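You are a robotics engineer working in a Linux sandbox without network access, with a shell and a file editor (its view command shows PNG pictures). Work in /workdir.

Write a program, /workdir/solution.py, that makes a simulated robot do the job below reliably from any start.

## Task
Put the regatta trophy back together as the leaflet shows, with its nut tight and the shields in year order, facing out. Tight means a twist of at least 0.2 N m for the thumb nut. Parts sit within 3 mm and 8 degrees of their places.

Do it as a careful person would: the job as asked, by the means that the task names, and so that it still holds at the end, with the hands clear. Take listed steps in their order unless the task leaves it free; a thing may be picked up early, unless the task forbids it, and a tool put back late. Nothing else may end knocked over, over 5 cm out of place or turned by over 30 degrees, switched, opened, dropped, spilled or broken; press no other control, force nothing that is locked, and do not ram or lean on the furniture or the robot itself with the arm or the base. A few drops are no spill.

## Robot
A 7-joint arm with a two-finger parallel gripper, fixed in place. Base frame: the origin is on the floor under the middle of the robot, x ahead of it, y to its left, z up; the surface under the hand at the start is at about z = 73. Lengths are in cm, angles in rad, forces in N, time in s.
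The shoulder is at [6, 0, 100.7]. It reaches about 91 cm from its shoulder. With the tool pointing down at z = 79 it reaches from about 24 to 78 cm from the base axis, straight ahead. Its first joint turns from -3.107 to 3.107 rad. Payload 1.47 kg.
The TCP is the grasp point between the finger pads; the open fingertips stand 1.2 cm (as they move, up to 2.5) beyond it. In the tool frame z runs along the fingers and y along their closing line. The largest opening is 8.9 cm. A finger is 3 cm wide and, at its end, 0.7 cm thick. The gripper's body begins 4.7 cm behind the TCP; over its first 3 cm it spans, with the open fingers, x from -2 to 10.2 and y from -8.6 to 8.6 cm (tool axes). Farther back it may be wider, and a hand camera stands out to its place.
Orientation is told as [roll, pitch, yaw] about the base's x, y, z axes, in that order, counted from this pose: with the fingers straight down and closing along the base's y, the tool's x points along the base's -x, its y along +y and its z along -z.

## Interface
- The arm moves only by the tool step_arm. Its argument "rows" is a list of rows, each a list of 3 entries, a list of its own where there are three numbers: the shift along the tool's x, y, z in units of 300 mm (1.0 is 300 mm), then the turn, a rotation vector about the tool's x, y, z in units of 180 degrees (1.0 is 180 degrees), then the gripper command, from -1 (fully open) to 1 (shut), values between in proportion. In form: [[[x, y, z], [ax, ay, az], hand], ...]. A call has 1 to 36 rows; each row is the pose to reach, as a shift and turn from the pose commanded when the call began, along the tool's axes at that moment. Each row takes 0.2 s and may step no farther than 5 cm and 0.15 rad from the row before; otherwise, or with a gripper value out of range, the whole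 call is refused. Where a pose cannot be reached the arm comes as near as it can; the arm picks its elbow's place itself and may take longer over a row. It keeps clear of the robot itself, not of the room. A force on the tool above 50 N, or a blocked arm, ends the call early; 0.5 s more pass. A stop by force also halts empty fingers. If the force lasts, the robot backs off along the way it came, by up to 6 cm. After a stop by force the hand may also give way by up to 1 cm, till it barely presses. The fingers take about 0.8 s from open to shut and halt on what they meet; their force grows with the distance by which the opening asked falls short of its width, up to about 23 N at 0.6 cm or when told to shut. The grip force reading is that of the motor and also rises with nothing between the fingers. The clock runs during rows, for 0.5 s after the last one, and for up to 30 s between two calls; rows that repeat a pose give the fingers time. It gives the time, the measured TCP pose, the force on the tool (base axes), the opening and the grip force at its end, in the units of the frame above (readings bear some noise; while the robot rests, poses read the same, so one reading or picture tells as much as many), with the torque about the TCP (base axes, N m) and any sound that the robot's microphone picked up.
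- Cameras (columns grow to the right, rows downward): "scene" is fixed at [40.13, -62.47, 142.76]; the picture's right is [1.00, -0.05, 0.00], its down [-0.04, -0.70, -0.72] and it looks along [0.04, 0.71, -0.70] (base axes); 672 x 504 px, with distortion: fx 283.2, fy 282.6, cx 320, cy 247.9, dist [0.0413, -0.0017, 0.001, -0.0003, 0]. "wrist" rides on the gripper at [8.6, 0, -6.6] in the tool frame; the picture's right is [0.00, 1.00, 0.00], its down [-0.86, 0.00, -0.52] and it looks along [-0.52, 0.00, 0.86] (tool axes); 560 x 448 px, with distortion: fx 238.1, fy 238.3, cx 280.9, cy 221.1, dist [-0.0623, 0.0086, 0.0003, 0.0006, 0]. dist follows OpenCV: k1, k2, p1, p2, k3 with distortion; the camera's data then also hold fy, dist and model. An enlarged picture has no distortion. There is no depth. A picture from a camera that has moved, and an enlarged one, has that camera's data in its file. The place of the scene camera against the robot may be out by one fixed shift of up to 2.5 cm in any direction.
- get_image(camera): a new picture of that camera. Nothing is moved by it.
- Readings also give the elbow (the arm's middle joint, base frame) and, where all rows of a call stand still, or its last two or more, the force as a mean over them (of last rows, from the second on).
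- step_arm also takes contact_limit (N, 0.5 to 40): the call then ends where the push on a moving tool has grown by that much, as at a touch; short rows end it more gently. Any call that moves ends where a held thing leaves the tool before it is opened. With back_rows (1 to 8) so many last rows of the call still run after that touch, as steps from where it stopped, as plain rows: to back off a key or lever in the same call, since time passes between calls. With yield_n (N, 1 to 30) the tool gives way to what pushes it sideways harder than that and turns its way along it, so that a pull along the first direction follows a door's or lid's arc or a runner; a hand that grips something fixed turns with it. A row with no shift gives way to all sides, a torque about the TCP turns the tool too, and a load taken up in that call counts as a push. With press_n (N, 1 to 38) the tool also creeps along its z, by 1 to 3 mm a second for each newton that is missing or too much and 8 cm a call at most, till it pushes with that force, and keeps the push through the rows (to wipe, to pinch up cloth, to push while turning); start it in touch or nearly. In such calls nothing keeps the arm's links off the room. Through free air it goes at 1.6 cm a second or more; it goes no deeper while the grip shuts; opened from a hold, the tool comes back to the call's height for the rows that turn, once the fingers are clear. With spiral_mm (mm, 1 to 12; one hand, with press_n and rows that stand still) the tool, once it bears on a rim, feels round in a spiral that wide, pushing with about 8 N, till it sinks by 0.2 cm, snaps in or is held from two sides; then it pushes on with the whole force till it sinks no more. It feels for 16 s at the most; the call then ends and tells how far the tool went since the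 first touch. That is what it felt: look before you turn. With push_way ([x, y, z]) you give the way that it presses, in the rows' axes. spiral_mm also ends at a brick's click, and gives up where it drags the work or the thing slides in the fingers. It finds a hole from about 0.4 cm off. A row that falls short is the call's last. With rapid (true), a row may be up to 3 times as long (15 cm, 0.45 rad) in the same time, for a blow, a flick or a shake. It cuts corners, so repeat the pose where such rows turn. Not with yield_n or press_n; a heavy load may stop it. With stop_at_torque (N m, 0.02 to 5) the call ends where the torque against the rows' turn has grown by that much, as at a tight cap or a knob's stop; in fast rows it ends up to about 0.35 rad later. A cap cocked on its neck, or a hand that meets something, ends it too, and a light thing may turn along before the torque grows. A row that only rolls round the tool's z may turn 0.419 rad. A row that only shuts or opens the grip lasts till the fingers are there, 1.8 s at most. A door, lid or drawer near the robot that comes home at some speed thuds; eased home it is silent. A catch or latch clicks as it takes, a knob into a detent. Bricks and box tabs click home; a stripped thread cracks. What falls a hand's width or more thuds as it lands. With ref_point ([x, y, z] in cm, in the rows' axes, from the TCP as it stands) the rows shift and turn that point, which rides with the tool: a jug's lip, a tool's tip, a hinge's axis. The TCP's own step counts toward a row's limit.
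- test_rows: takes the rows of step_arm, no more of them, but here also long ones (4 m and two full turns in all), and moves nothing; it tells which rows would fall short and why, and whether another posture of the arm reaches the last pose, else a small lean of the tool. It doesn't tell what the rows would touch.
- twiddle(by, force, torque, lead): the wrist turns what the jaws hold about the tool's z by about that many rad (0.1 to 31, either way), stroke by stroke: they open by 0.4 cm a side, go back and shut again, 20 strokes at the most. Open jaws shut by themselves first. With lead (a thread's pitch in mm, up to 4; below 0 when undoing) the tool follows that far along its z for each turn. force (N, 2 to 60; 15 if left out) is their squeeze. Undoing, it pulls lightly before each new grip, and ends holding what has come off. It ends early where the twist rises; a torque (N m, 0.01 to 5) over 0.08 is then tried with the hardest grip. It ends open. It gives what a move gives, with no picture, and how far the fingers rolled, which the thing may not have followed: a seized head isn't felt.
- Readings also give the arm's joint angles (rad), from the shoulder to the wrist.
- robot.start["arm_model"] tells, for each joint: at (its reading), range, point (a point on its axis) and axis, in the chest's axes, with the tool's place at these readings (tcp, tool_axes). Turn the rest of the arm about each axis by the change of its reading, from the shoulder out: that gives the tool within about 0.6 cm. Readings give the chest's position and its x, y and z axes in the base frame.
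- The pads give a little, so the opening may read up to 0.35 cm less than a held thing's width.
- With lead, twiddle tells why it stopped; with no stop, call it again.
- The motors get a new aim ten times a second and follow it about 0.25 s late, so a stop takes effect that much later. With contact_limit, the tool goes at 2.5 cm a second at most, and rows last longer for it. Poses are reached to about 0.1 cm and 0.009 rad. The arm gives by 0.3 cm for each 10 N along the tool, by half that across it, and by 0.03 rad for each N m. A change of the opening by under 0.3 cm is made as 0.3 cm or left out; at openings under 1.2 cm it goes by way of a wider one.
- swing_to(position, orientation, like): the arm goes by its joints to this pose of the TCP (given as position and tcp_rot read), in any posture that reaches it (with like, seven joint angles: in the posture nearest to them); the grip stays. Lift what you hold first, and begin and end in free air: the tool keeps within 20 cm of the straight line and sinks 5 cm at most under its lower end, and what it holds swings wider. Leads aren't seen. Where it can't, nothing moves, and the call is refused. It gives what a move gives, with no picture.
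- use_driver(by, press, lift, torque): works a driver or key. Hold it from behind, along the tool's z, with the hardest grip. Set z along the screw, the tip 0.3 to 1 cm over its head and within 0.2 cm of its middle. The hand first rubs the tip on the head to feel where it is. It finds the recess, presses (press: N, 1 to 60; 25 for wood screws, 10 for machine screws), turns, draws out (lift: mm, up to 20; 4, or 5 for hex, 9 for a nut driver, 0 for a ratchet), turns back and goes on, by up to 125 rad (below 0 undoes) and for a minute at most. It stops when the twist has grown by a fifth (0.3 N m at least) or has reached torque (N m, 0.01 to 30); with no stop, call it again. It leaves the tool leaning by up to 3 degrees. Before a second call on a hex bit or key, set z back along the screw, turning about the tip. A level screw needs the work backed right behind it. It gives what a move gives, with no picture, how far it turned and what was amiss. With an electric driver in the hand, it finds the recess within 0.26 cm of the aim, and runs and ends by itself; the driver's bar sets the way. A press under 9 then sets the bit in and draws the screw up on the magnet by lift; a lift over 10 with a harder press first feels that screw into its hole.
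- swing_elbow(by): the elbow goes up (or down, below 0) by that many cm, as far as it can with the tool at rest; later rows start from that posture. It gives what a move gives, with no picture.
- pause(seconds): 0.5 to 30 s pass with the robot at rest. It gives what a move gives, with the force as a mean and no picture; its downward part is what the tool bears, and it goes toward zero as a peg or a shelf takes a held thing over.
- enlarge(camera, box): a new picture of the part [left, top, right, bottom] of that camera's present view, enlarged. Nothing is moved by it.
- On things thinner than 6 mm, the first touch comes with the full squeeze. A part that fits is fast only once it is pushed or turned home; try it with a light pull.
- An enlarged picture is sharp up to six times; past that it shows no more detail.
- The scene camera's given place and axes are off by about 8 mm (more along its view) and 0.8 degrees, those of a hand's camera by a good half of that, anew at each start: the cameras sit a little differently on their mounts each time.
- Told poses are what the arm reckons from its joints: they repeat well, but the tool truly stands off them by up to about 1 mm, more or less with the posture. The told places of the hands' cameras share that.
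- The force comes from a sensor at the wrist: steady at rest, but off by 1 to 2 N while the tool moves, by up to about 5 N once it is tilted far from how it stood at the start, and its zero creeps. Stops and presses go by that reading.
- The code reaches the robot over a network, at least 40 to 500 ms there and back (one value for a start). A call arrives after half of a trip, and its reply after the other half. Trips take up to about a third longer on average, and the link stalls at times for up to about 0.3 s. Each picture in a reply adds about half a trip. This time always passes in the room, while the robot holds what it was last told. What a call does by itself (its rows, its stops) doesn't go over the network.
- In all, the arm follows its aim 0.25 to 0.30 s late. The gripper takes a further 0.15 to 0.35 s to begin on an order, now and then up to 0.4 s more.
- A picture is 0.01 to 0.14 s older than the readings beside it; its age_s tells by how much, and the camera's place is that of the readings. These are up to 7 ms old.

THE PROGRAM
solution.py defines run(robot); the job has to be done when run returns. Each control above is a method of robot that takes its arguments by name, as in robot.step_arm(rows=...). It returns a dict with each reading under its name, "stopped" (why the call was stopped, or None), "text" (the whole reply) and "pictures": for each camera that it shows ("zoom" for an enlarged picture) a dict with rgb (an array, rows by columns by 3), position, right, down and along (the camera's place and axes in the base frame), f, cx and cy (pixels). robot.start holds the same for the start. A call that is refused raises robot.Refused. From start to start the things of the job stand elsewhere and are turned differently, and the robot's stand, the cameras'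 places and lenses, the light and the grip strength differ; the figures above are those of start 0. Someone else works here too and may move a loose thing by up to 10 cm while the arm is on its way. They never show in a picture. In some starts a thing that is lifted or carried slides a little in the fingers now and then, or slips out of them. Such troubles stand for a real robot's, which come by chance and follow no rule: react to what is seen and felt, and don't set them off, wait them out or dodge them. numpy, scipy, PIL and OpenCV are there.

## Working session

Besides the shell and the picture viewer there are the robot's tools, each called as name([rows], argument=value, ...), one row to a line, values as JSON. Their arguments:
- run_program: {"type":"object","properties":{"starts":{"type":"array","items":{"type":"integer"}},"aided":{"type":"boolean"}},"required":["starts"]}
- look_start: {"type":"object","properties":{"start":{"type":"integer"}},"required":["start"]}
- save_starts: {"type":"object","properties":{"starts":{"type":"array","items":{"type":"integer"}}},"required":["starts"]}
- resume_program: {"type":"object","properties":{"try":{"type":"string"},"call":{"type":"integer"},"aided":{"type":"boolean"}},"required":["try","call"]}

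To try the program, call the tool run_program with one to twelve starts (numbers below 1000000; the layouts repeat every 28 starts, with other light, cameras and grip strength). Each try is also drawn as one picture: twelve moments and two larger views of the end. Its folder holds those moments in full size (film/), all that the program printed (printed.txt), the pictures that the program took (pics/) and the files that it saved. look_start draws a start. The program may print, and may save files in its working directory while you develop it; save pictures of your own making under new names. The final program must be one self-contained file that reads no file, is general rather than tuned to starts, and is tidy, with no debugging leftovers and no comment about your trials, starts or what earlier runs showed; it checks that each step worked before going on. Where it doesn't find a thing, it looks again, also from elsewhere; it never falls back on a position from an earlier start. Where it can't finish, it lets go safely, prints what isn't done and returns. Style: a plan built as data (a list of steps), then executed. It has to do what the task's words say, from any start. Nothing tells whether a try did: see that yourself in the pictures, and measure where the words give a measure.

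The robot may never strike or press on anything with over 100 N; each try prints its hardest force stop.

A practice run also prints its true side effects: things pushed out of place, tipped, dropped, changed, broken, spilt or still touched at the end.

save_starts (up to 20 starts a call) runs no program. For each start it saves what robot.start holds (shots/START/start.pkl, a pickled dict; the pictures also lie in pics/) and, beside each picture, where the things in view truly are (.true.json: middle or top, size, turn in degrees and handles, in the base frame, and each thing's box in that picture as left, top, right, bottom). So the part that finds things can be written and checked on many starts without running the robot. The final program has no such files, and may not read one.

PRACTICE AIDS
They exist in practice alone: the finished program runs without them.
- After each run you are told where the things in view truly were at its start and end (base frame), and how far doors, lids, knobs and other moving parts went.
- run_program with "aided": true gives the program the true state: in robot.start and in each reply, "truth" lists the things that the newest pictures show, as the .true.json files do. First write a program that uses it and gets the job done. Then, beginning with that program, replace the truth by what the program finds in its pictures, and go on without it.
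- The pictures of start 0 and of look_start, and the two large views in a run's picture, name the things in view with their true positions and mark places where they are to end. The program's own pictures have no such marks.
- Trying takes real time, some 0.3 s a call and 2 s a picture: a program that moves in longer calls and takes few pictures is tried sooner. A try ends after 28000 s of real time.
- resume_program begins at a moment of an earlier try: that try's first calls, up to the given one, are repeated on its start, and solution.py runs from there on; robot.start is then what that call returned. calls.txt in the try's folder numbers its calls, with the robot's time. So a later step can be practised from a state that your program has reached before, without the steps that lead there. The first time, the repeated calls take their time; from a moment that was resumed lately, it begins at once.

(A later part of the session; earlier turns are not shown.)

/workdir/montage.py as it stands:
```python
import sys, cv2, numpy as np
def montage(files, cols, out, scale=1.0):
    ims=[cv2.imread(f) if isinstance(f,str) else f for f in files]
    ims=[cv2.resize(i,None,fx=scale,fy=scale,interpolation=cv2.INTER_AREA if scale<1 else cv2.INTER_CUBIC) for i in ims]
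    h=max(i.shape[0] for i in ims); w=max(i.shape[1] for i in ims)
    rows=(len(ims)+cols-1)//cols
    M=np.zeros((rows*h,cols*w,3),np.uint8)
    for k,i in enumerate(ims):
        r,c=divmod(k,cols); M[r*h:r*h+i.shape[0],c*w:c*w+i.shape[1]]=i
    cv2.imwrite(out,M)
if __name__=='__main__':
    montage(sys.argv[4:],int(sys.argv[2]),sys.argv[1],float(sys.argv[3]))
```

View /workdir/tmp/m.png

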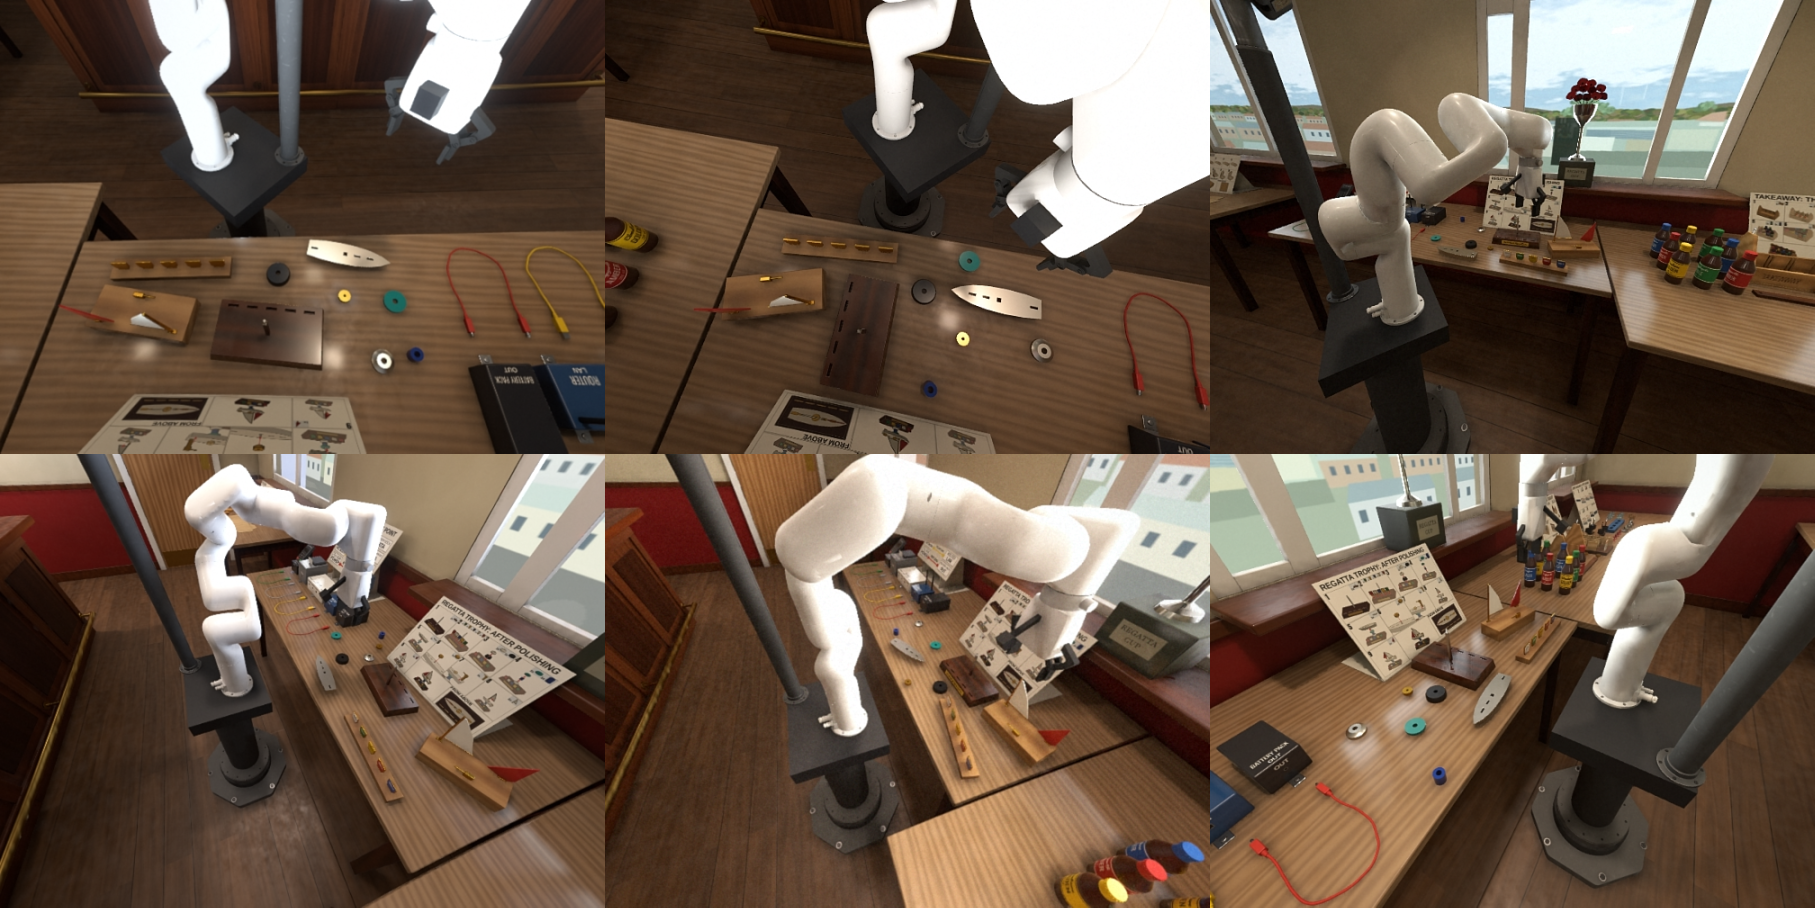

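View /workdir/tmp/m2.png

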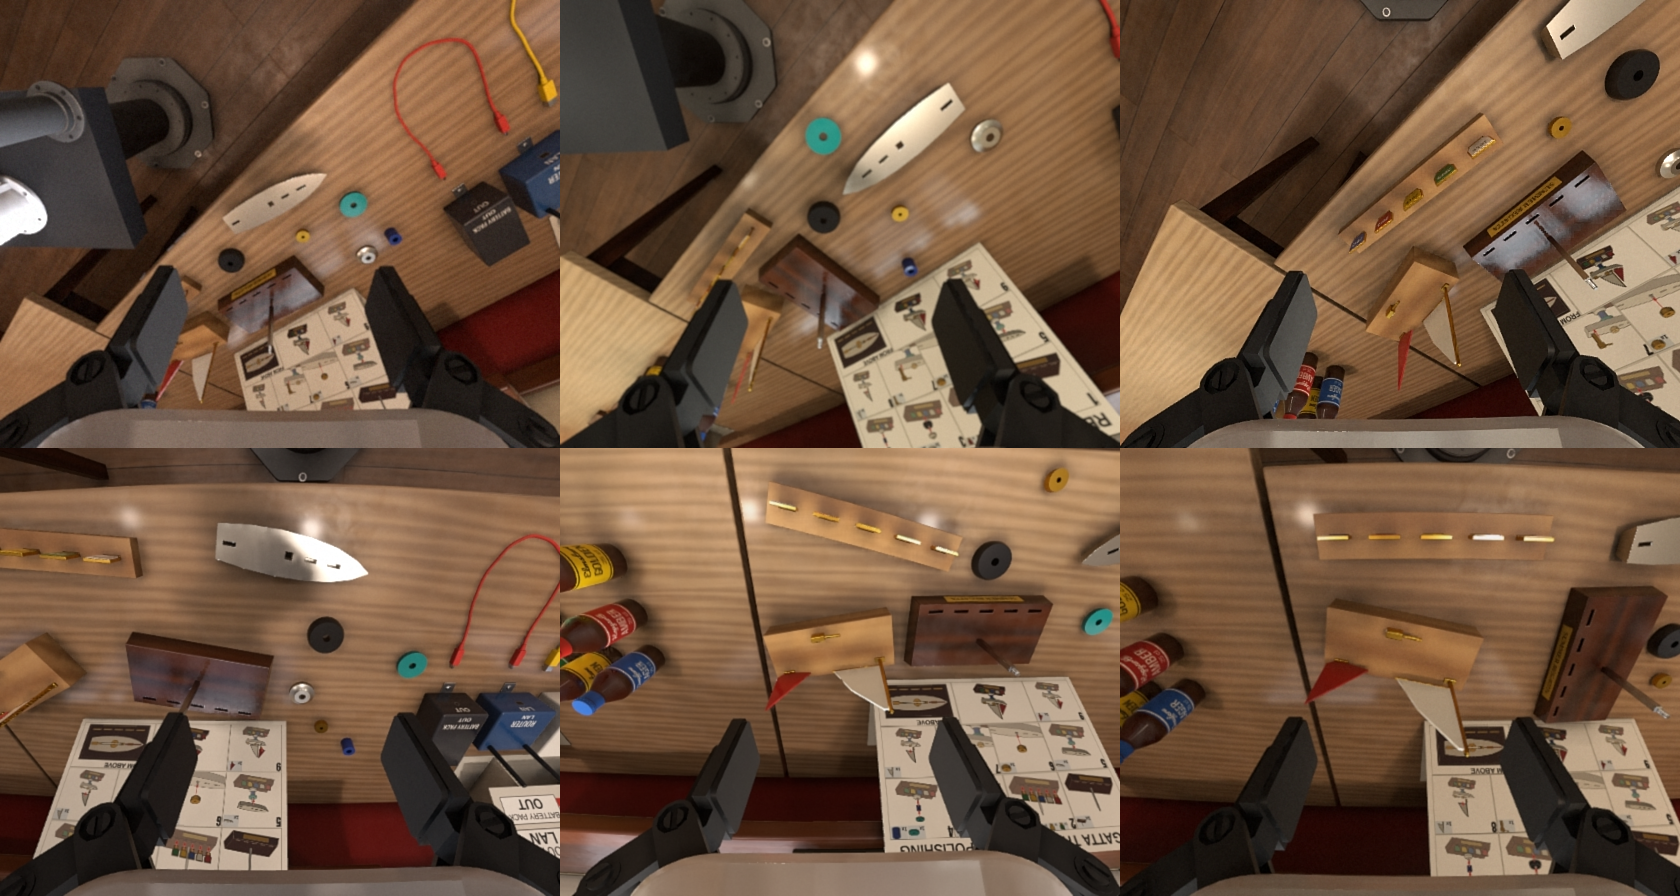

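```bash
cd /workdir; cat > base.py <<'E'
import numpy as np, cv2, pickle
from scipy.spatial.transform import Rotation as Rot
R0=np.diag([-1.,1,-1])
def rot_of(rpy): return Rot.from_euler('xyz',rpy).as_matrix()@R0
def rpy_of(R): return Rot.from_matrix(R@R0).as_euler('xyz')
def Rz(a): return Rot.from_euler('z',a).as_matrix()
def tool(yaw,pitch=0.): return Rz(yaw)@Rot.from_euler('y',pitch).as_matrix()@R0
class Arm:
    def __init__(s,robot):
        s.r=robot; s.last=robot.start; s.hand=-1.; s.n=0
    @property
    def p(s): return np.array(s.last['position'],float)
    @property
    def R(s): return rot_of(s.last['tcp_rot'])
    def move(s,p,R=None,hand=None,step=4.5,turn=0.14,hold=0,**kw):
        p=np.array(p,float)
        if hand is not None: s.hand=hand
        while True:
            p0,Ra=s.p,s.R
            if R is None: R=Ra
            d=Ra.T@(p-p0); rv=Rot.from_matrix(Ra.T@R).as_rotvec()
            n=max(1,int(np.ceil(max(np.linalg.norm(d)/step,np.linalg.norm(rv)/turn))))
            rows=[[list(d*k/n/30),list(rv*k/n/np.pi),s.hand] for k in range(1,n+1)]
            rows+= [rows[-1]]*hold
            s.last=s.r.step_arm(rows=rows[:36],**kw)
            if len(rows)<=36 or s.last['stopped']: return s.last
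    def save(s,rep,name):
        pickle.dump({k:v for k,v in rep.items()},open(name+'.pkl','wb'))
    def pic(s,name,cam='wrist'):
        rep=s.r.get_image(camera=cam); s.save(rep,name); return rep
    def zoom(s,name,box,cam='wrist'):
        rep=s.r.enlarge(camera=cam,box=[int(b) for b in box]); s.save(rep,name); return rep
CAM=np.array([8.6,0,-6.6]); ALONG=np.array([-0.52,0,0.86]); ALONG/=np.linalg.norm(ALONG)
def look(target,dist,yaw,pitch):
    R=tool(yaw,pitch)
    c=np.array(target)-dist*R@ALONG
    return c-R@CAM,R
E
cat base.py > solution.py; cat >> solution.py <<'E'
def run(robot):
    a=Arm(robot)
    print([m for m in dir(robot) if not m.startswith('_')])
    T=robot.start.get('truth'); print(T)
    pl=np.array([42.7,42.8,73])
    yaw=np.radians(45)
    leaf=np.array([55.5,58,86.3])
    p,R=look(leaf,42,yaw,-0.25)
    print(p)
    r=a.move(p,R); print(r['text'], r.keys(), r['pictures'].keys())
    r=a.pic('leaf'); print(r['text'])
    for i,b in enumerate([[140,60,420,284],[130,80,290,208],[270,80,430,208],[130,180,290,308],[270,180,430,308],[130,260,290,388],[270,260,430,388]]):
        r=a.zoom(f'leafz{i}',b); print(r['text'],{k:(v.shape if hasattr(v,'shape') else v) for k,v in r['pictures']['zoom'].items()})
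E
```

```text
(no output)
```

run_program(starts=[0], aided=true)

```text
start 0: the program ran to its end; ended at 5 s after 9 calls; force stops 0; side effects: none; picture: runs/004_start0/film.png
truly, at the start (base frame, cm): trophy plinth middle [42.7, 42.8, 80.2], turned -39.0 degrees; round tier middle [7.6, 68.8, 73.9], turned -159.0 degrees; bell foot middle [26.3, 52.3, 73.8], turned 2.0 degrees; column middle [27.1, 69.0, 74.3], turned 176.0 degrees; sea disc middle [20.4, 57.8, 73.6], turned 65.0 degrees; boat hull middle [17.5, 46.0, 74.3], turned -44.0 degrees; mainsail middle [60.6, 30.3, 83.0], turned -51.0 degrees; jib sail middle [67.5, 21.6, 81.3], turned -51.0 degrees; rudder middle [58.6, 23.1, 76.2], turned -51.0 degrees; year shield middle [45.1, 14.7, 76.0], turned -48.0 degrees; year shield middle [33.9, 27.2, 76.0], turned -48.0 degrees; year shield middle [48.8, 10.5, 76.0], turned -48.0 degrees; year shield middle [41.3, 18.9, 76.0], turned -48.0 degrees; year shield middle [37.6, 23.1, 76.0], turned -48.0 degrees; thumb nut middle [28.0, 31.0, 73.7], turned 101.0 degrees; shield strip middle [41.3, 18.9, 74.0], turned -48.0 degrees
truly, at the end (base frame, cm): trophy plinth middle [42.7, 42.8, 80.2], turned -39.0 degrees; round tier middle [7.6, 68.8, 73.9], turned -159.0 degrees; bell foot middle [26.3, 52.3, 73.8], turned 2.0 degrees; column middle [27.1, 69.0, 74.3], turned 176.0 degrees; sea disc middle [20.4, 57.8, 73.6], turned 65.0 degrees; boat hull middle [17.5, 46.0, 74.3], turned -44.0 degrees; mainsail middle [60.6, 30.3, 83.0], turned -51.0 degrees; jib sail middle [67.5, 21.6, 81.3], turned -51.0 degrees; rudder middle [58.6, 23.1, 76.2], turned -51.0 degrees; year shield middle [45.1, 14.7, 76.0], turned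 -48.0 degrees; year shield middle [33.9, 27.2, 76.0], turned -48.0 degrees; year shield middle [48.8, 10.5, 76.0], turned -48.0 degrees; year shield middle [41.3, 18.9, 76.0], turned -48.0 degrees; year shield middle [37.6, 23.1, 76.0], turned -48.0 degrees; thumb nut middle [28.0, 31.0, 73.7], turned 101.0 degrees; leaflet middle [56.8, 55.4, 86.3], turned -45.0 degrees
76.0], 'size': [3.4, 0.4, 4.4], 'yaw': -48.0, 'tilt': 0, 'foot_top_z': [73.8, 78.2]}, {'name': 'year shield', 'centre': [37.6, 23.1, 76.0], 'size': [3.4, 0.4, 4.4], 'yaw': -48.0, 'tilt': 0, 'foot_top_z': [73.8, 78.2]}, {'name': 'thumb nut', 'centre': [28.0, 31.0, 73.7], 'size': [2.7, 2.7, 1.4], 'yaw': 101.0, 'tilt': 0, 'foot_top_z': [73.0, 74.4]}, {'name': 'shield strip', 'centre': [41.3, 18.9, 74.0], 'size': [28.0, 5.0, 2.0], 'yaw': -48.0, 'tilt': 0, 'foot_top_z': [73.0, 75.0]}]
[ 41.37031068  43.87031068 111.4797978 ]
clock: 1.9
position: [41.4, 43.86, 111.56]
tcp_rot: [-0.003, -0.251, 0.788]
ft_force: [-0.1, -0.4, 0.2]
wrist_torque: [0.06, 0.0, 0.01]
width: 8.89
grip_force: 0.0
joint angles: [1.004, 0.098, -0.106, 1.576, -0.021, 1.22, -3.026]
elbow: [10.8, 6.5, 129.39]
joints allow a turn about the tool's z of: [6.109, 0.0]
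chest position: [-0.01, -0.01, 100.69]
chest axes: [[1.0, 0.0, 0.0], [0.0, 1.0, 0.0001], [0.0, -0.0001, 1.0]] dict_keys(['stopped', 'text', 'clock', 'position', 'tcp_rot', 'ft_force', 'wrist_torque', 'width', 'grip_force', 'joint angles', 'elbow', "joints allow a turn about the tool's z of", 'chest position', 'chest axes', 'truth', 'pictures']) dict_keys([])
taken
1.90 times; it has an f, cx and cy of its own {'position': (3,), 'right': (3,), 'down': (3,), 'along': (3,), 'f': 452.9, 'cx': 282.3, 'cy': 322.5, 'age_s': 0.025, 'rgb': (445, 560, 3)}
3.30 times; it has an f, cx and cy of its own {'position': (3,), 'right': (3,), 'down': (3,), 'along': (3,), 'f': 786.2, 'cx': 526.2, 'cy': 488.6, 'age_s': 0.024, 'rgb': (445, 560, 3)}
3.31 times; it has an f, cx and cy of its own {'position': (3,), 'right': (3,), 'down': (3,), 'along': (3,), 'f': 788.4, 'cx': 40.2, 'cy': 488.7, 'age_s': 0.024, 'rgb': (445, 560, 3)}
3.38 times; it has an f, cx and cy of its own {'position': (3,), 'right': (3,), 'down': (3,), 'along': (3,), 'f': 803.7, 'cx': 528.2, 'cy': 142.4, 'age_s': 0.033, 'rgb': (445, 560, 3)}
3.38 times; it has an f, cx and cy of its own {'position': (3,), 'right': (3,), 'down': (3,), 'along': (3,), 'f': 805.4, 'cx': 38.2, 'cy': 142.4, 'age_s': 0.033, 'rgb': (445, 560, 3)}
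3.24 times; it has an f, cx and cy of its own {'position': (3,), 'right': (3,), 'down': (3,), 'along': (3,), 'f': 772.6, 'cx': 523.7, 'cy': -126.4, 'age_s': 0.022, 'rgb': (445, 560, 3)}
3.26 times; it has an f, cx and cy of its own {'position': (3,), 'right': (3,), 'down': (3,), 'along': (3,), 'f': 775.2, 'cx': 42.7, 'cy': -126.8, 'age_s': 0.022, 'rgb': (445, 560, 3)}
```

```bash
cd /workdir; ls -R runs/004_start0 | head -70; cat runs/004_start0/calls.txt; head -c 600 runs/004_start0/printed.txt
```

```text
runs/004_start0:
calls.txt
film
film.png
leaf.pkl
leafz0.pkl
leafz1.pkl
leafz2.pkl
leafz3.pkl
leafz4.pkl
leafz5.pkl
leafz6.pkl
pics
printed.txt
solution.py

runs/004_start0/film:
00_0s.png
01_0s.png
02_0s.png
03_0s.png
04_0s.png
05_0s.png
06_5s.png
07_5s.png
08_5s.png
09_5s.png
10_5s.png
11_5s.png

runs/004_start0/pics:
000_scene.json
000_scene.png
000_wrist.json
000_wrist.png
002_wrist.json
002_wrist.png
003_zoom.json
003_zoom.png
004_zoom.json
004_zoom.png
005_zoom.json
005_zoom.png
006_zoom.json
006_zoom.png
007_zoom.json
007_zoom.png
008_zoom.json
008_zoom.png
009_zoom.json
009_zoom.png
1 1.9 s step_arm
2 2.2 s get_image
3 2.6 s enlarge
4 3.0 s enlarge
5 3.4 s enlarge
6 3.8 s enlarge
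7 4.2 s enlarge
8 4.6 s enlarge
9 5.0 s enlarge
['Refused', 'start']
[{'name': 'trophy plinth', 'centre': [42.7, 42.8, 80.2], 'size': [23.6, 12.6, 14.5], 'yaw': -39.0, 'tilt': 0, 'foot_top_z': [73.0, 87.5]}, {'name': 'round tier', 'centre': [7.6, 68.8, 73.9], 'size': [5.8, 5.8, 1.8], 'yaw': -159.0, 'tilt': 0, 'foot_top_z': [73.0, 74.8]}, {'name': 'bell foot', 'centre': [26.3, 52.3, 73.8], 'size': [4.6, 4.6, 1.6], 'yaw': 2.0, 'tilt': 0, 'foot_top_z': [73.0, 74.6]}, {'name': 'column', 'centre': [27.1, 69.0, 74.3], 'size': [2.6, 2.6, 2.6], 'yaw': 176.0, 'tilt': 0, 'foot_top_z': [73.0, 75.6]}, {'name': 'sea disc', 'centre': [20.4, 57.8, 73.6], 
```

View /workdir/runs/004_start0/film.png

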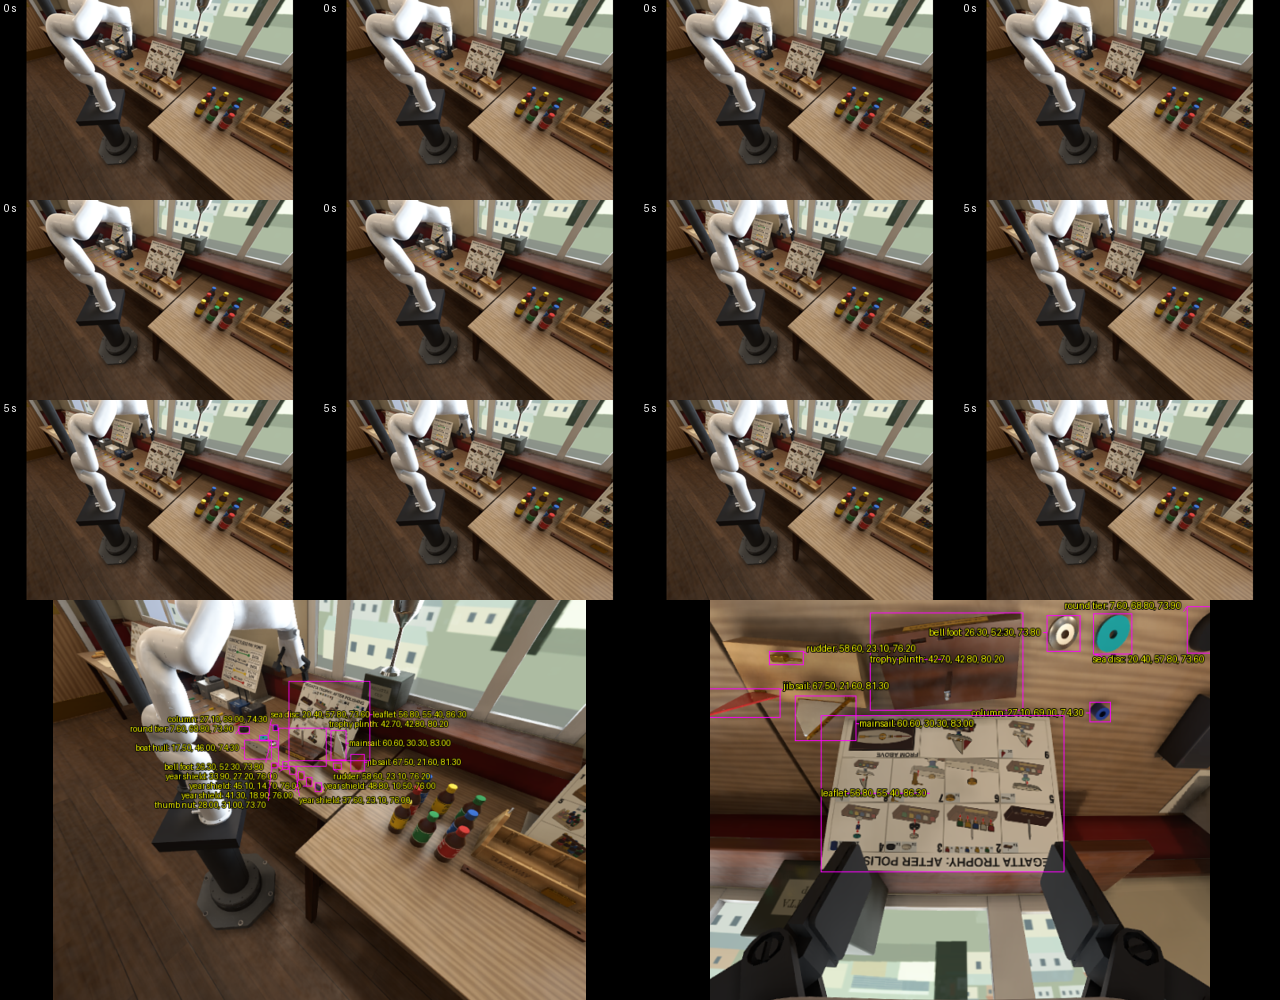

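```bash
cd /workdir; python3 -c "
import cv2
from montage import montage
ims=[cv2.rotate(cv2.imread(f'runs/004_start0/pics/00{i}_zoom.png'),cv2.ROTATE_180) for i in (7,6,5,4)]
montage(ims,2,'tmp/m.png',1.6)
"
```

```text
(no output)
```

View /workdir/tmp/m.png

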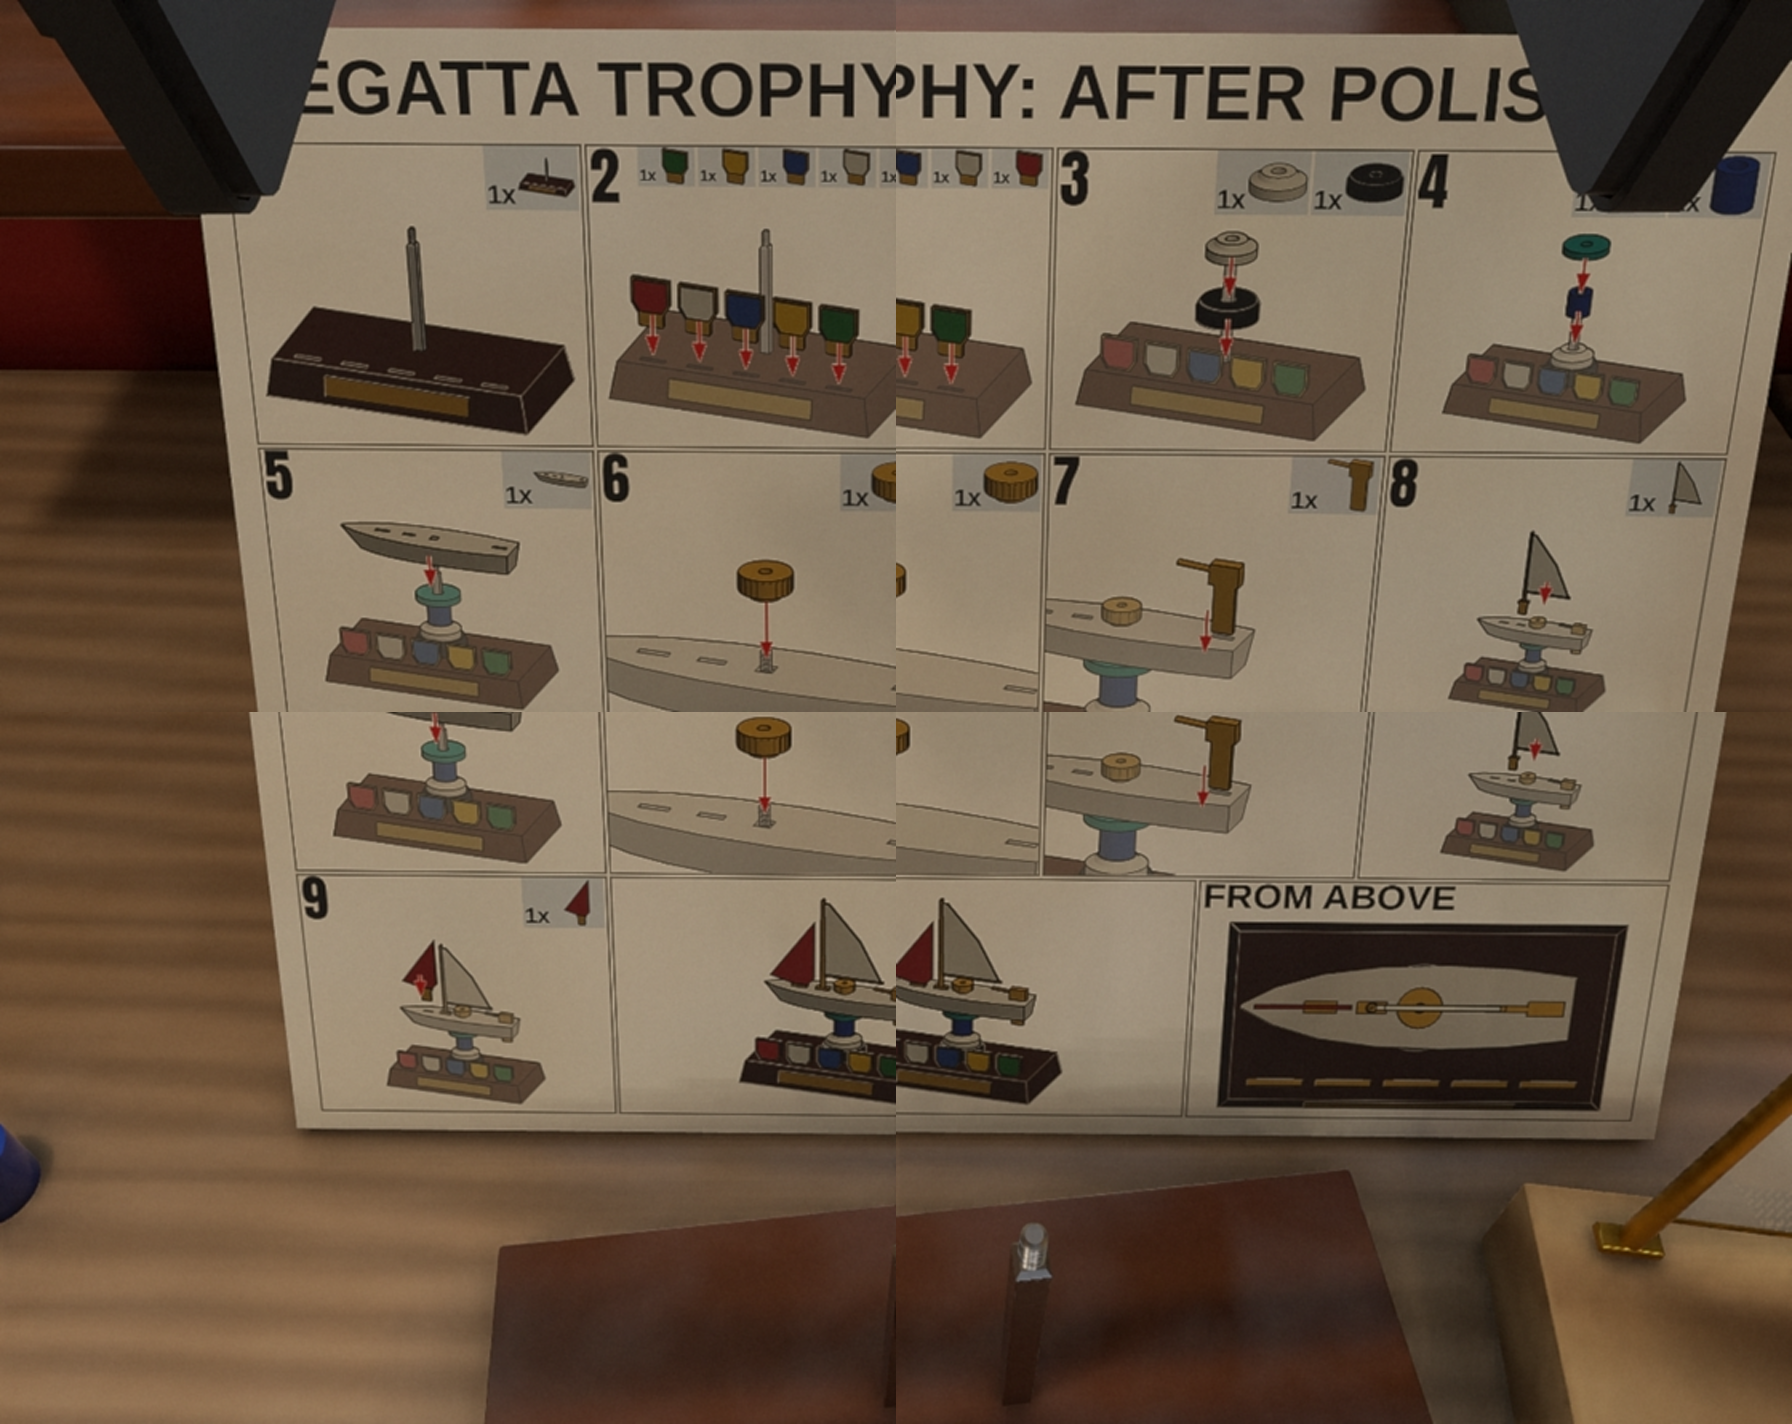

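```bash
cd /workdir; cat > base.py <<'E'
import numpy as np, cv2, pickle
from scipy.spatial.transform import Rotation as Rot
R0=np.diag([-1.,1,-1])
def rot_of(rpy): return Rot.from_euler('xyz',rpy).as_matrix()@R0
def rpy_of(R): return Rot.from_matrix(R@R0).as_euler('xyz')
def Rz(a): return Rot.from_euler('z',a).as_matrix()
def tool(yaw,pitch=0.): return Rz(yaw)@Rot.from_euler('y',pitch).as_matrix()@R0
def wrap(a): return (a+np.pi)%(2*np.pi)-np.pi
def yaw_of(R): return np.arctan2(-R[0,1],R[1,1])
def azim(p): return np.arctan2(p[1],p[0]-6)
class Arm:
    def __init__(s,robot):
        s.r=robot; s.last=robot.start; s.hand=-1.; s.n=0
    @property
    def p(s): return np.array(s.last['position'],float)
    @property
    def R(s): return rot_of(s.last['tcp_rot'])
    def path(s,poses,hold=0,**kw):
        poses=list(poses)+[poses[-1]]*hold
        while poses:
            p0,Ra=s.p,s.R
            rows=[[list(Ra.T@(p-p0)/30),list(Rot.from_matrix(Ra.T@R).as_rotvec()/np.pi),s.hand] for p,R in poses[:20]]
            s.last=s.r.step_arm(rows=rows,**kw); poses=poses[20:]
            if s.last['stopped']: print('STOP',s.last['text']); break
        return s.last
    def move(s,p,R=None,hand=None,step=4.2,turn=0.13,hold=0,**kw):
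        p=np.array(p,float)
        if hand is not None: s.hand=hand
        p0,Ra=s.p,s.R
        if R is None: R=Ra
        y0,y1=yaw_of(Ra),yaw_of(R)
        q7=s.last['joint angles'][6]
        dy=wrap(y1-y0); daz=wrap(azim(p)-azim(p0))
        dy=min((dy,dy+2*np.pi,dy-2*np.pi),key=lambda d:max(abs(q7+daz-d)-3.0,0)*10+abs(d)*0.1)
        T0=Rz(-y0)@Ra; T1=Rz(-y1)@R; rv=Rot.from_matrix(T1@T0.T).as_rotvec()
        n=max(1,int(np.ceil(max(np.linalg.norm(p-p0)/step,np.hypot(dy,np.linalg.norm(rv))/turn))))
        poses=[(p0+(p-p0)*k/n,Rz(y0+dy*k/n)@Rot.from_rotvec(rv*k/n).as_matrix()@T0) for k in range(1,n+1)]
        r=s.path(poses,hold,**kw)
        e=np.linalg.norm(s.p-p); er=np.linalg.norm(Rot.from_matrix(s.R.T@R).as_rotvec())
        if e>0.3 or er>0.02: print('short',e,er,r['text'])
        return r
    def travel(s,p,R,z=100):
        if s.p[2]<z-0.5: s.move([s.p[0],s.p[1],z])
        s.move([p[0],p[1],max(z,p[2])],R)
        if p[2]<z: s.move(p,R)
    def save(s,rep,name):
        d=dict(s.last); d.update(rep); pickle.dump(d,open(name+'.pkl','wb'))
    def pic(s,name,cam='wrist'):
        rep=s.r.get_image(camera=cam); s.save(rep,name); return rep
    def zoom(s,name,box,cam='wrist'):
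        rep=s.r.enlarge(camera=cam,box=[int(b) for b in box]); s.save(rep,name); return rep
    def pixel(s,X):
        q=s.R.T@(np.array(X)-s.p)-CAM
        x,y=q[1]/(q@ALONG),q@DOWN/(q@ALONG); k=1-0.0623*(x*x+y*y)+0.0086*(x*x+y*y)**2
        return np.array([280.9+238.1*x*k,221.1+238.3*y*k]),q@ALONG
    def zoom_at(s,name,X,half):
        (u,v),d=s.pixel(X); w=max(47,238*half/d); h=w*0.8
        u=np.clip(u,w,560-w); v=np.clip(v,h,448-h)
        return s.zoom(name,[u-w,v-h,u+w,v+h])
CAM=np.array([8.6,0,-6.6]); ALONG=np.array([-0.52,0,0.86]); ALONG/=np.linalg.norm(ALONG); DOWN=np.array([-ALONG[2],0,ALONG[0]])
def look(target,dist,yaw,pitch,up=0.):
    R=tool(yaw,pitch)
    d=ALONG*np.cos(up)-DOWN*np.sin(up)
    c=np.array(target)-dist*R@d
    return c-R@CAM,R
E
cat base.py > solution.py; cat >> solution.py <<'E'
def run(robot):
    a=Arm(robot)
    T={}
    for t in robot.start['truth']: T.setdefault(t['name'],[]).append(t)
    def view(name,X,half,dist,yaw,pitch,up=0.2):
        p,R=look(X,dist,np.radians(yaw),pitch,up)
        a.travel(p,R); a.move(p,R,hold=2)
        print(name,a.p,a.last['joint angles'])
        a.zoom_at(name,X,half)
    c=lambda n:np.array(T[n][0]['centre'])
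    a.move(a.p+[0,0,5])
    view('strip_f',c('shield strip')+[0,0,2],15,28,30,-0.6)
    for i,t in enumerate(T['year shield']): a.zoom_at(f'shield_f{i}',t['centre'],3)
    view('plinth_f',c('trophy plinth'),14,32,35,-0.5)
    a.zoom_at('rod_f',c('trophy plinth')+[0,0,6],3)
    view('block_f',c('mainsail')+[1,-4,-3],14,34,10,-0.5)
    a.zoom_at('rudder_f',c('rudder'),3)
    view('strip_b',c('shield strip')+[0,0,2],15,32,-138,-0.2)
    for i,t in enumerate(T['year shield'][3:4]): a.zoom_at(f'shield_b{i}',t['centre'],3)
    view('plinth_t',c('trophy plinth')-[0,0,4],14,30,-129,0.3)
    a.zoom_at('rod_t',c('trophy plinth')+[0,0,6],3)
    a.zoom_at('slot_t',c('trophy plinth')+[-2.7,-3.3,-4],3)
    view('block_t',c('mainsail')+[1,-4,-3],14,32,-51,0.3)
    a.zoom_at('rudder_t',c('rudder'),3)
    view('hull_t',c('boat hull'),12,24,-134,0.3)
    a.zoom_at('hull_hole',c('boat hull')+[0,0,1.3],3)
    view('hull_s',c('boat hull'),12,26,30,-0.5)
    for n in ('round tier','bell foot','column','sea disc','thumb nut'):
        view(n.replace(' ','_')+'_s',c(n),3.5,20,20 if n!='thumb nut' else 30,-0.45)
E
```

```text
(no output)
```

run_program(starts=[0], aided=true)

```text
start 0: the program ran to its end; ended at 108 s after 76 calls; force stops 0; side effects: none; picture: runs/005_start0/film.png
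truly, at the start (base frame, cm): trophy plinth middle [42.7, 42.8, 80.2], turned -39.0 degrees; round tier middle [7.6, 68.8, 73.9], turned -159.0 degrees; bell foot middle [26.3, 52.3, 73.8], turned 2.0 degrees; column middle [27.1, 69.0, 74.3], turned 176.0 degrees; sea disc middle [20.4, 57.8, 73.6], turned 65.0 degrees; boat hull middle [17.5, 46.0, 74.3], turned -44.0 degrees; mainsail middle [60.6, 30.3, 83.0], turned -51.0 degrees; jib sail middle [67.5, 21.6, 81.3], turned -51.0 degrees; rudder middle [58.6, 23.1, 76.2], turned -51.0 degrees; year shield middle [45.1, 14.7, 76.0], turned -48.0 degrees; year shield middle [33.9, 27.2, 76.0], turned -48.0 degrees; year shield middle [48.8, 10.5, 76.0], turned -48.0 degrees; year shield middle [41.3, 18.9, 76.0], turned -48.0 degrees; year shield middle [37.6, 23.1, 76.0], turned -48.0 degrees; thumb nut middle [28.0, 31.0, 73.7], turned 101.0 degrees; shield strip middle [41.3, 18.9, 74.0], turned -48.0 degrees
truly, at the end (base frame, cm): trophy plinth middle [42.7, 42.8, 80.2], turned -39.0 degrees; bell foot middle [26.3, 52.3, 73.8], turned 2.0 degrees; column middle [27.1, 69.0, 74.3], turned 176.0 degrees; sea disc middle [20.4, 57.8, 73.6], turned 65.0 degrees; boat hull middle [17.5, 46.0, 74.3], turned -44.0 degrees; mainsail middle [60.6, 30.3, 83.0], turned -51.0 degrees; jib sail middle [67.5, 21.6, 81.3], turned -51.0 degrees; rudder middle [58.6, 23.1, 76.2], turned -51.0 degrees; year shield middle [45.1, 14.7, 76.0], turned -48.0 degrees; year shield middle [33.9, 27.2, 76.0], turned -48.0 degrees; year shield middle [48.8, 10.5, 76.0], turned -48.0 degrees; year shield middle [41.3, 18.9, 76.0], turned -48.0 degrees; year shield middle [37.6, 23.1, 76.0], turned -48.0 degrees; thumb nut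 middle [28.0, 31.0, 73.7], turned 101.0 degrees; shield strip middle [41.3, 18.9, 74.0], turned -48.0 degrees; sail block middle [60.8, 25.2, 75.2], turned -51.0 degrees
595, 0.658, 3.061]
elbow: [-10.91, 2.21, 125.1]
out of reach, approached as far as the arm can: row 1 (row 1: the arm would meet the robot's body; short by 1.7 cm and 0.017 rad)
joints allow a turn about the tool's z of: [0.0, -6.283]
chest position: [-0.01, 0.0, 100.69]
chest axes: [[1.0, 0.0, 0.0], [0.0, 1.0, 0.0], [0.0, 0.0, 1.0]]
plinth_f [ 31.84  33.57 100.05] [0.101, -0.717, 0.826, 2.567, 0.595, 0.658, 3.061]
short 7.651679696114841 0.18545578643594024 clock: 24.9
position: [40.72, 27.91, 100.55]
tcp_rot: [0.002, -0.497, 0.359]
ft_force: [0.3, -0.1, 0.2]
wrist_torque: [0.01, 0.03, 0.02]
width: 8.89
grip_force: 0.1
joint angles: [-0.251, -0.67, 0.909, 2.478, 0.606, 0.681, 3.054]
elbow: [-8.1, 7.92, 125.7]
out of reach, approached as far as the arm can: row 3 (row 3: the arm would meet the robot's body; short by 0.3 cm and 0.0 rad)
joints allow a turn about the tool's z of: [0.0, -6.283]
chest position: [-0.01, 0.0, 100.69]
chest axes: [[1.0, -0.0001, 0.0], [0.0001, 1.0, 0.0], [0.0, 0.0, 1.0]]
short 7.489440334277111 0.17646990081106934 clock: 25.9
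position: [40.85, 27.81, 100.53]
tcp_rot: [0.0, -0.499, 0.351]
ft_force: [0.1, -0.6, 0.1]
wrist_torque: [0.07, 0.02, 0.06]
width: 8.89
grip_force: 0.0
joint angles: [-0.258, -0.67, 0.915, 2.478, 0.602, 0.679, 3.063]
elbow: [-8.11, 8.0, 125.6]
out of reach, approached as far as the arm can: row 1 (row 1: the arm would meet the robot's body; short by 3.7 cm and 0.087 rad)
joints allow a turn about the tool's z of: [0.0, -6.283]
chest position: [-0.01, 0.0, 100.69]
chest axes: [[1.0, 0.0, 0.0], [0.0, 1.0, 0.0], [0.0, 0.0, 1.0]]
block_f [ 40.85  27.81 100.53] [-0.258, -0.67, 0.915, 2.478, 0.602, 0.679, 3.063]
strip_b [46.4  23.51 98.62] [0.045, 0.159, 0.539, 1.789, -0.113, 1.414, -0.117]
plinth_t [39.63 38.99 97.31] [0.178, -0.068, 0.67, 2.185, 0.077, 0.705, -0.087]
block_t [ 64.64  22.52 103.23] [0.044, 0.803, 0.506, 0.759, -0.068, 1.726, -1.834]
hull_t [13.91 42.28 89.5 ] [0.374, -0.351, 1.082, 2.529, 0.243, 0.553, 0.473]
hull_s [ 9.97 41.65 89.93] [0.866, -0.269, 0.757, 2.564, -0.469, 0.592, -1.669]
round_tier_s [ 4.23 67.58 85.74] [1.314, 0.873, 0.661, 1.283, -1.012, 1.243, -1.304]
bell_foot_s [22.84 51.02 85.63] [0.717, 0.319, 0.668, 2.124, -0.941, 0.73, -1.438]
column_s [23.66 67.75 86.12] [1.018, 0.857, 0.628, 1.309, -1.014, 1.084, -1.566]
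sea_disc_s [17.07 56.5  85.41] [0.881, 0.487, 0.693, 1.916, -0.983, 0.897, -1.342]
thumb_nut_s [24.89 29.13 85.44] [0.637, -0.456, 0.482, 2.967, -0.185, 0.209, -2.375]
```

```bash
cd /workdir; cat > pk.py <<'E'
import pickle, cv2, numpy as np, sys
from montage import montage
def load(f):
    d=pickle.load(open(f,'rb')); return d
def img(f):
    d=load(f); p=list(d['pictures'].values())[0]; return np.ascontiguousarray(p['rgb'][...,::-1])
def show(run,names,cols=3,scale=1.0,out='tmp/m.png',rot=False,gamma=1.0):
    ims=[]
    for n in names:
        i=img(f'{run}/{n}.pkl')
        if rot: i=cv2.rotate(i,cv2.ROTATE_180)
        i=((i/255.)**gamma*255).astype(np.uint8)
        cv2.putText(i,n,(4,14),0,0.5,(0,255,255),1); ims.append(i)
    montage(ims,cols,out,scale)
E
python3 -c "
from pk import *
r='runs/005_start0'
show(r,['strip_f']+[f'shield_f{i}' for i in range(5)]+['strip_b','shield_b0','plinth_f'],rot=True,gamma=0.8)
show(r,['rod_f','plinth_t','rod_t','slot_t','block_f','rudder_f','block_t','rudder_t','hull_t'],out='tmp/m2.png',rot=True,gamma=0.8)
show(r,['hull_hole','hull_s','round_tier_s','bell_foot_s','column_s','sea_disc_s','thumb_nut_s'],out='tmp/m3.png',rot=True,gamma=0.8)
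"; head -50 runs/005_start0/printed.txt
```

```text
short 3.3646406578127865 0.003545183558957139 clock: 13.7
position: [30.99, 13.02, 95.2]
tcp_rot: [0.0, -0.599, 0.527]
ft_force: [0.1, -0.4, 0.0]
wrist_torque: [0.03, 0.02, 0.03]
width: 8.89
grip_force: 0.1
joint angles: [0.04, -1.407, 0.511, 3.11, 0.838, 0.915, 2.539]
elbow: [-22.21, 1.4, 110.0]
out of reach, approached as far as the arm can: row 2 (row 2: the arm would meet the robot's body; short by 3.3 cm and 0.0 rad)
joints allow a turn about the tool's z of: [0.0, -6.283]
chest position: [-0.01, 0.0, 100.69]
chest axes: [[1.0, 0.0, 0.0], [0.0, 1.0, 0.0], [0.0, 0.0, 1.0]]
short 3.364521440267545 0.00453523083805872 clock: 14.7
position: [30.99, 13.01, 95.2]
tcp_rot: [0.0, -0.597, 0.527]
ft_force: [0.0, -0.4, 0.0]
wrist_torque: [0.03, 0.0, 0.02]
width: 8.89
grip_force: 0.1
joint angles: [0.04, -1.407, 0.511, 3.11, 0.836, 0.915, 2.539]
elbow: [-22.21, 1.4, 110.0]
out of reach, approached as far as the arm can: row 1 (row 1: the arm would meet the robot's body; short by 3.4 cm and 0.0 rad)
joints allow a turn about the tool's z of: [0.0, -6.283]
chest position: [-0.01, 0.0, 100.69]
chest axes: [[1.0, 0.0, 0.0], [0.0, 1.0, 0.0], [0.0, 0.0, 1.0]]
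strip_f [30.99 13.01 95.2 ] [0.04, -1.407, 0.511, 3.11, 0.836, 0.915, 2.539]
short 1.5908007232509398 0.014919500835975435 clock: 20.6
position: [31.83, 33.64, 100.03]
tcp_rot: [0.0, -0.512, 0.602]
ft_force: [0.0, -0.3, 0.3]
wrist_torque: [0.02, 0.01, 0.01]
width: 8.89
grip_force: 0.2
joint angles: [0.099, -0.716, 0.827, 2.564, 0.593, 0.66, 3.065]
elbow: [-10.79, 2.17, 125.2]
out of reach, approached as far as the arm can: row 6 (row 6: the arm would meet the robot's body; short by 1.7 cm and 0.017 rad)
joints allow a turn about the tool's z of: [0.0, -6.283]
chest position: [-0.01, 0.0, 100.69]
chest axes: [[1.0, 0.0, 0.0], [0.0, 1.0, 0.0], [0.0, 0.0, 1.0]]
short 1.6890015869146335 0.015491606087411113 clock: 21.7
position: [31.84, 33.56, 100.05]
tcp_rot: [0.001, -0.513, 0.602]
ft_force: [-0.1, -0.2, 0.1]
wrist_torque: [0.02, -0.01, 0.0]
width: 8.89
grip_force: 0.1
joint angles: [0.101, -0.717, 0.826, 2.567, 0.595, 0.658, 3.061]
elbow: [-10.91, 2.21, 125.1]
out of reach, approached as far as the arm can: row 1 (row 1: the arm would meet the robot's body; short by 1.6 cm and 0.017 rad)
```

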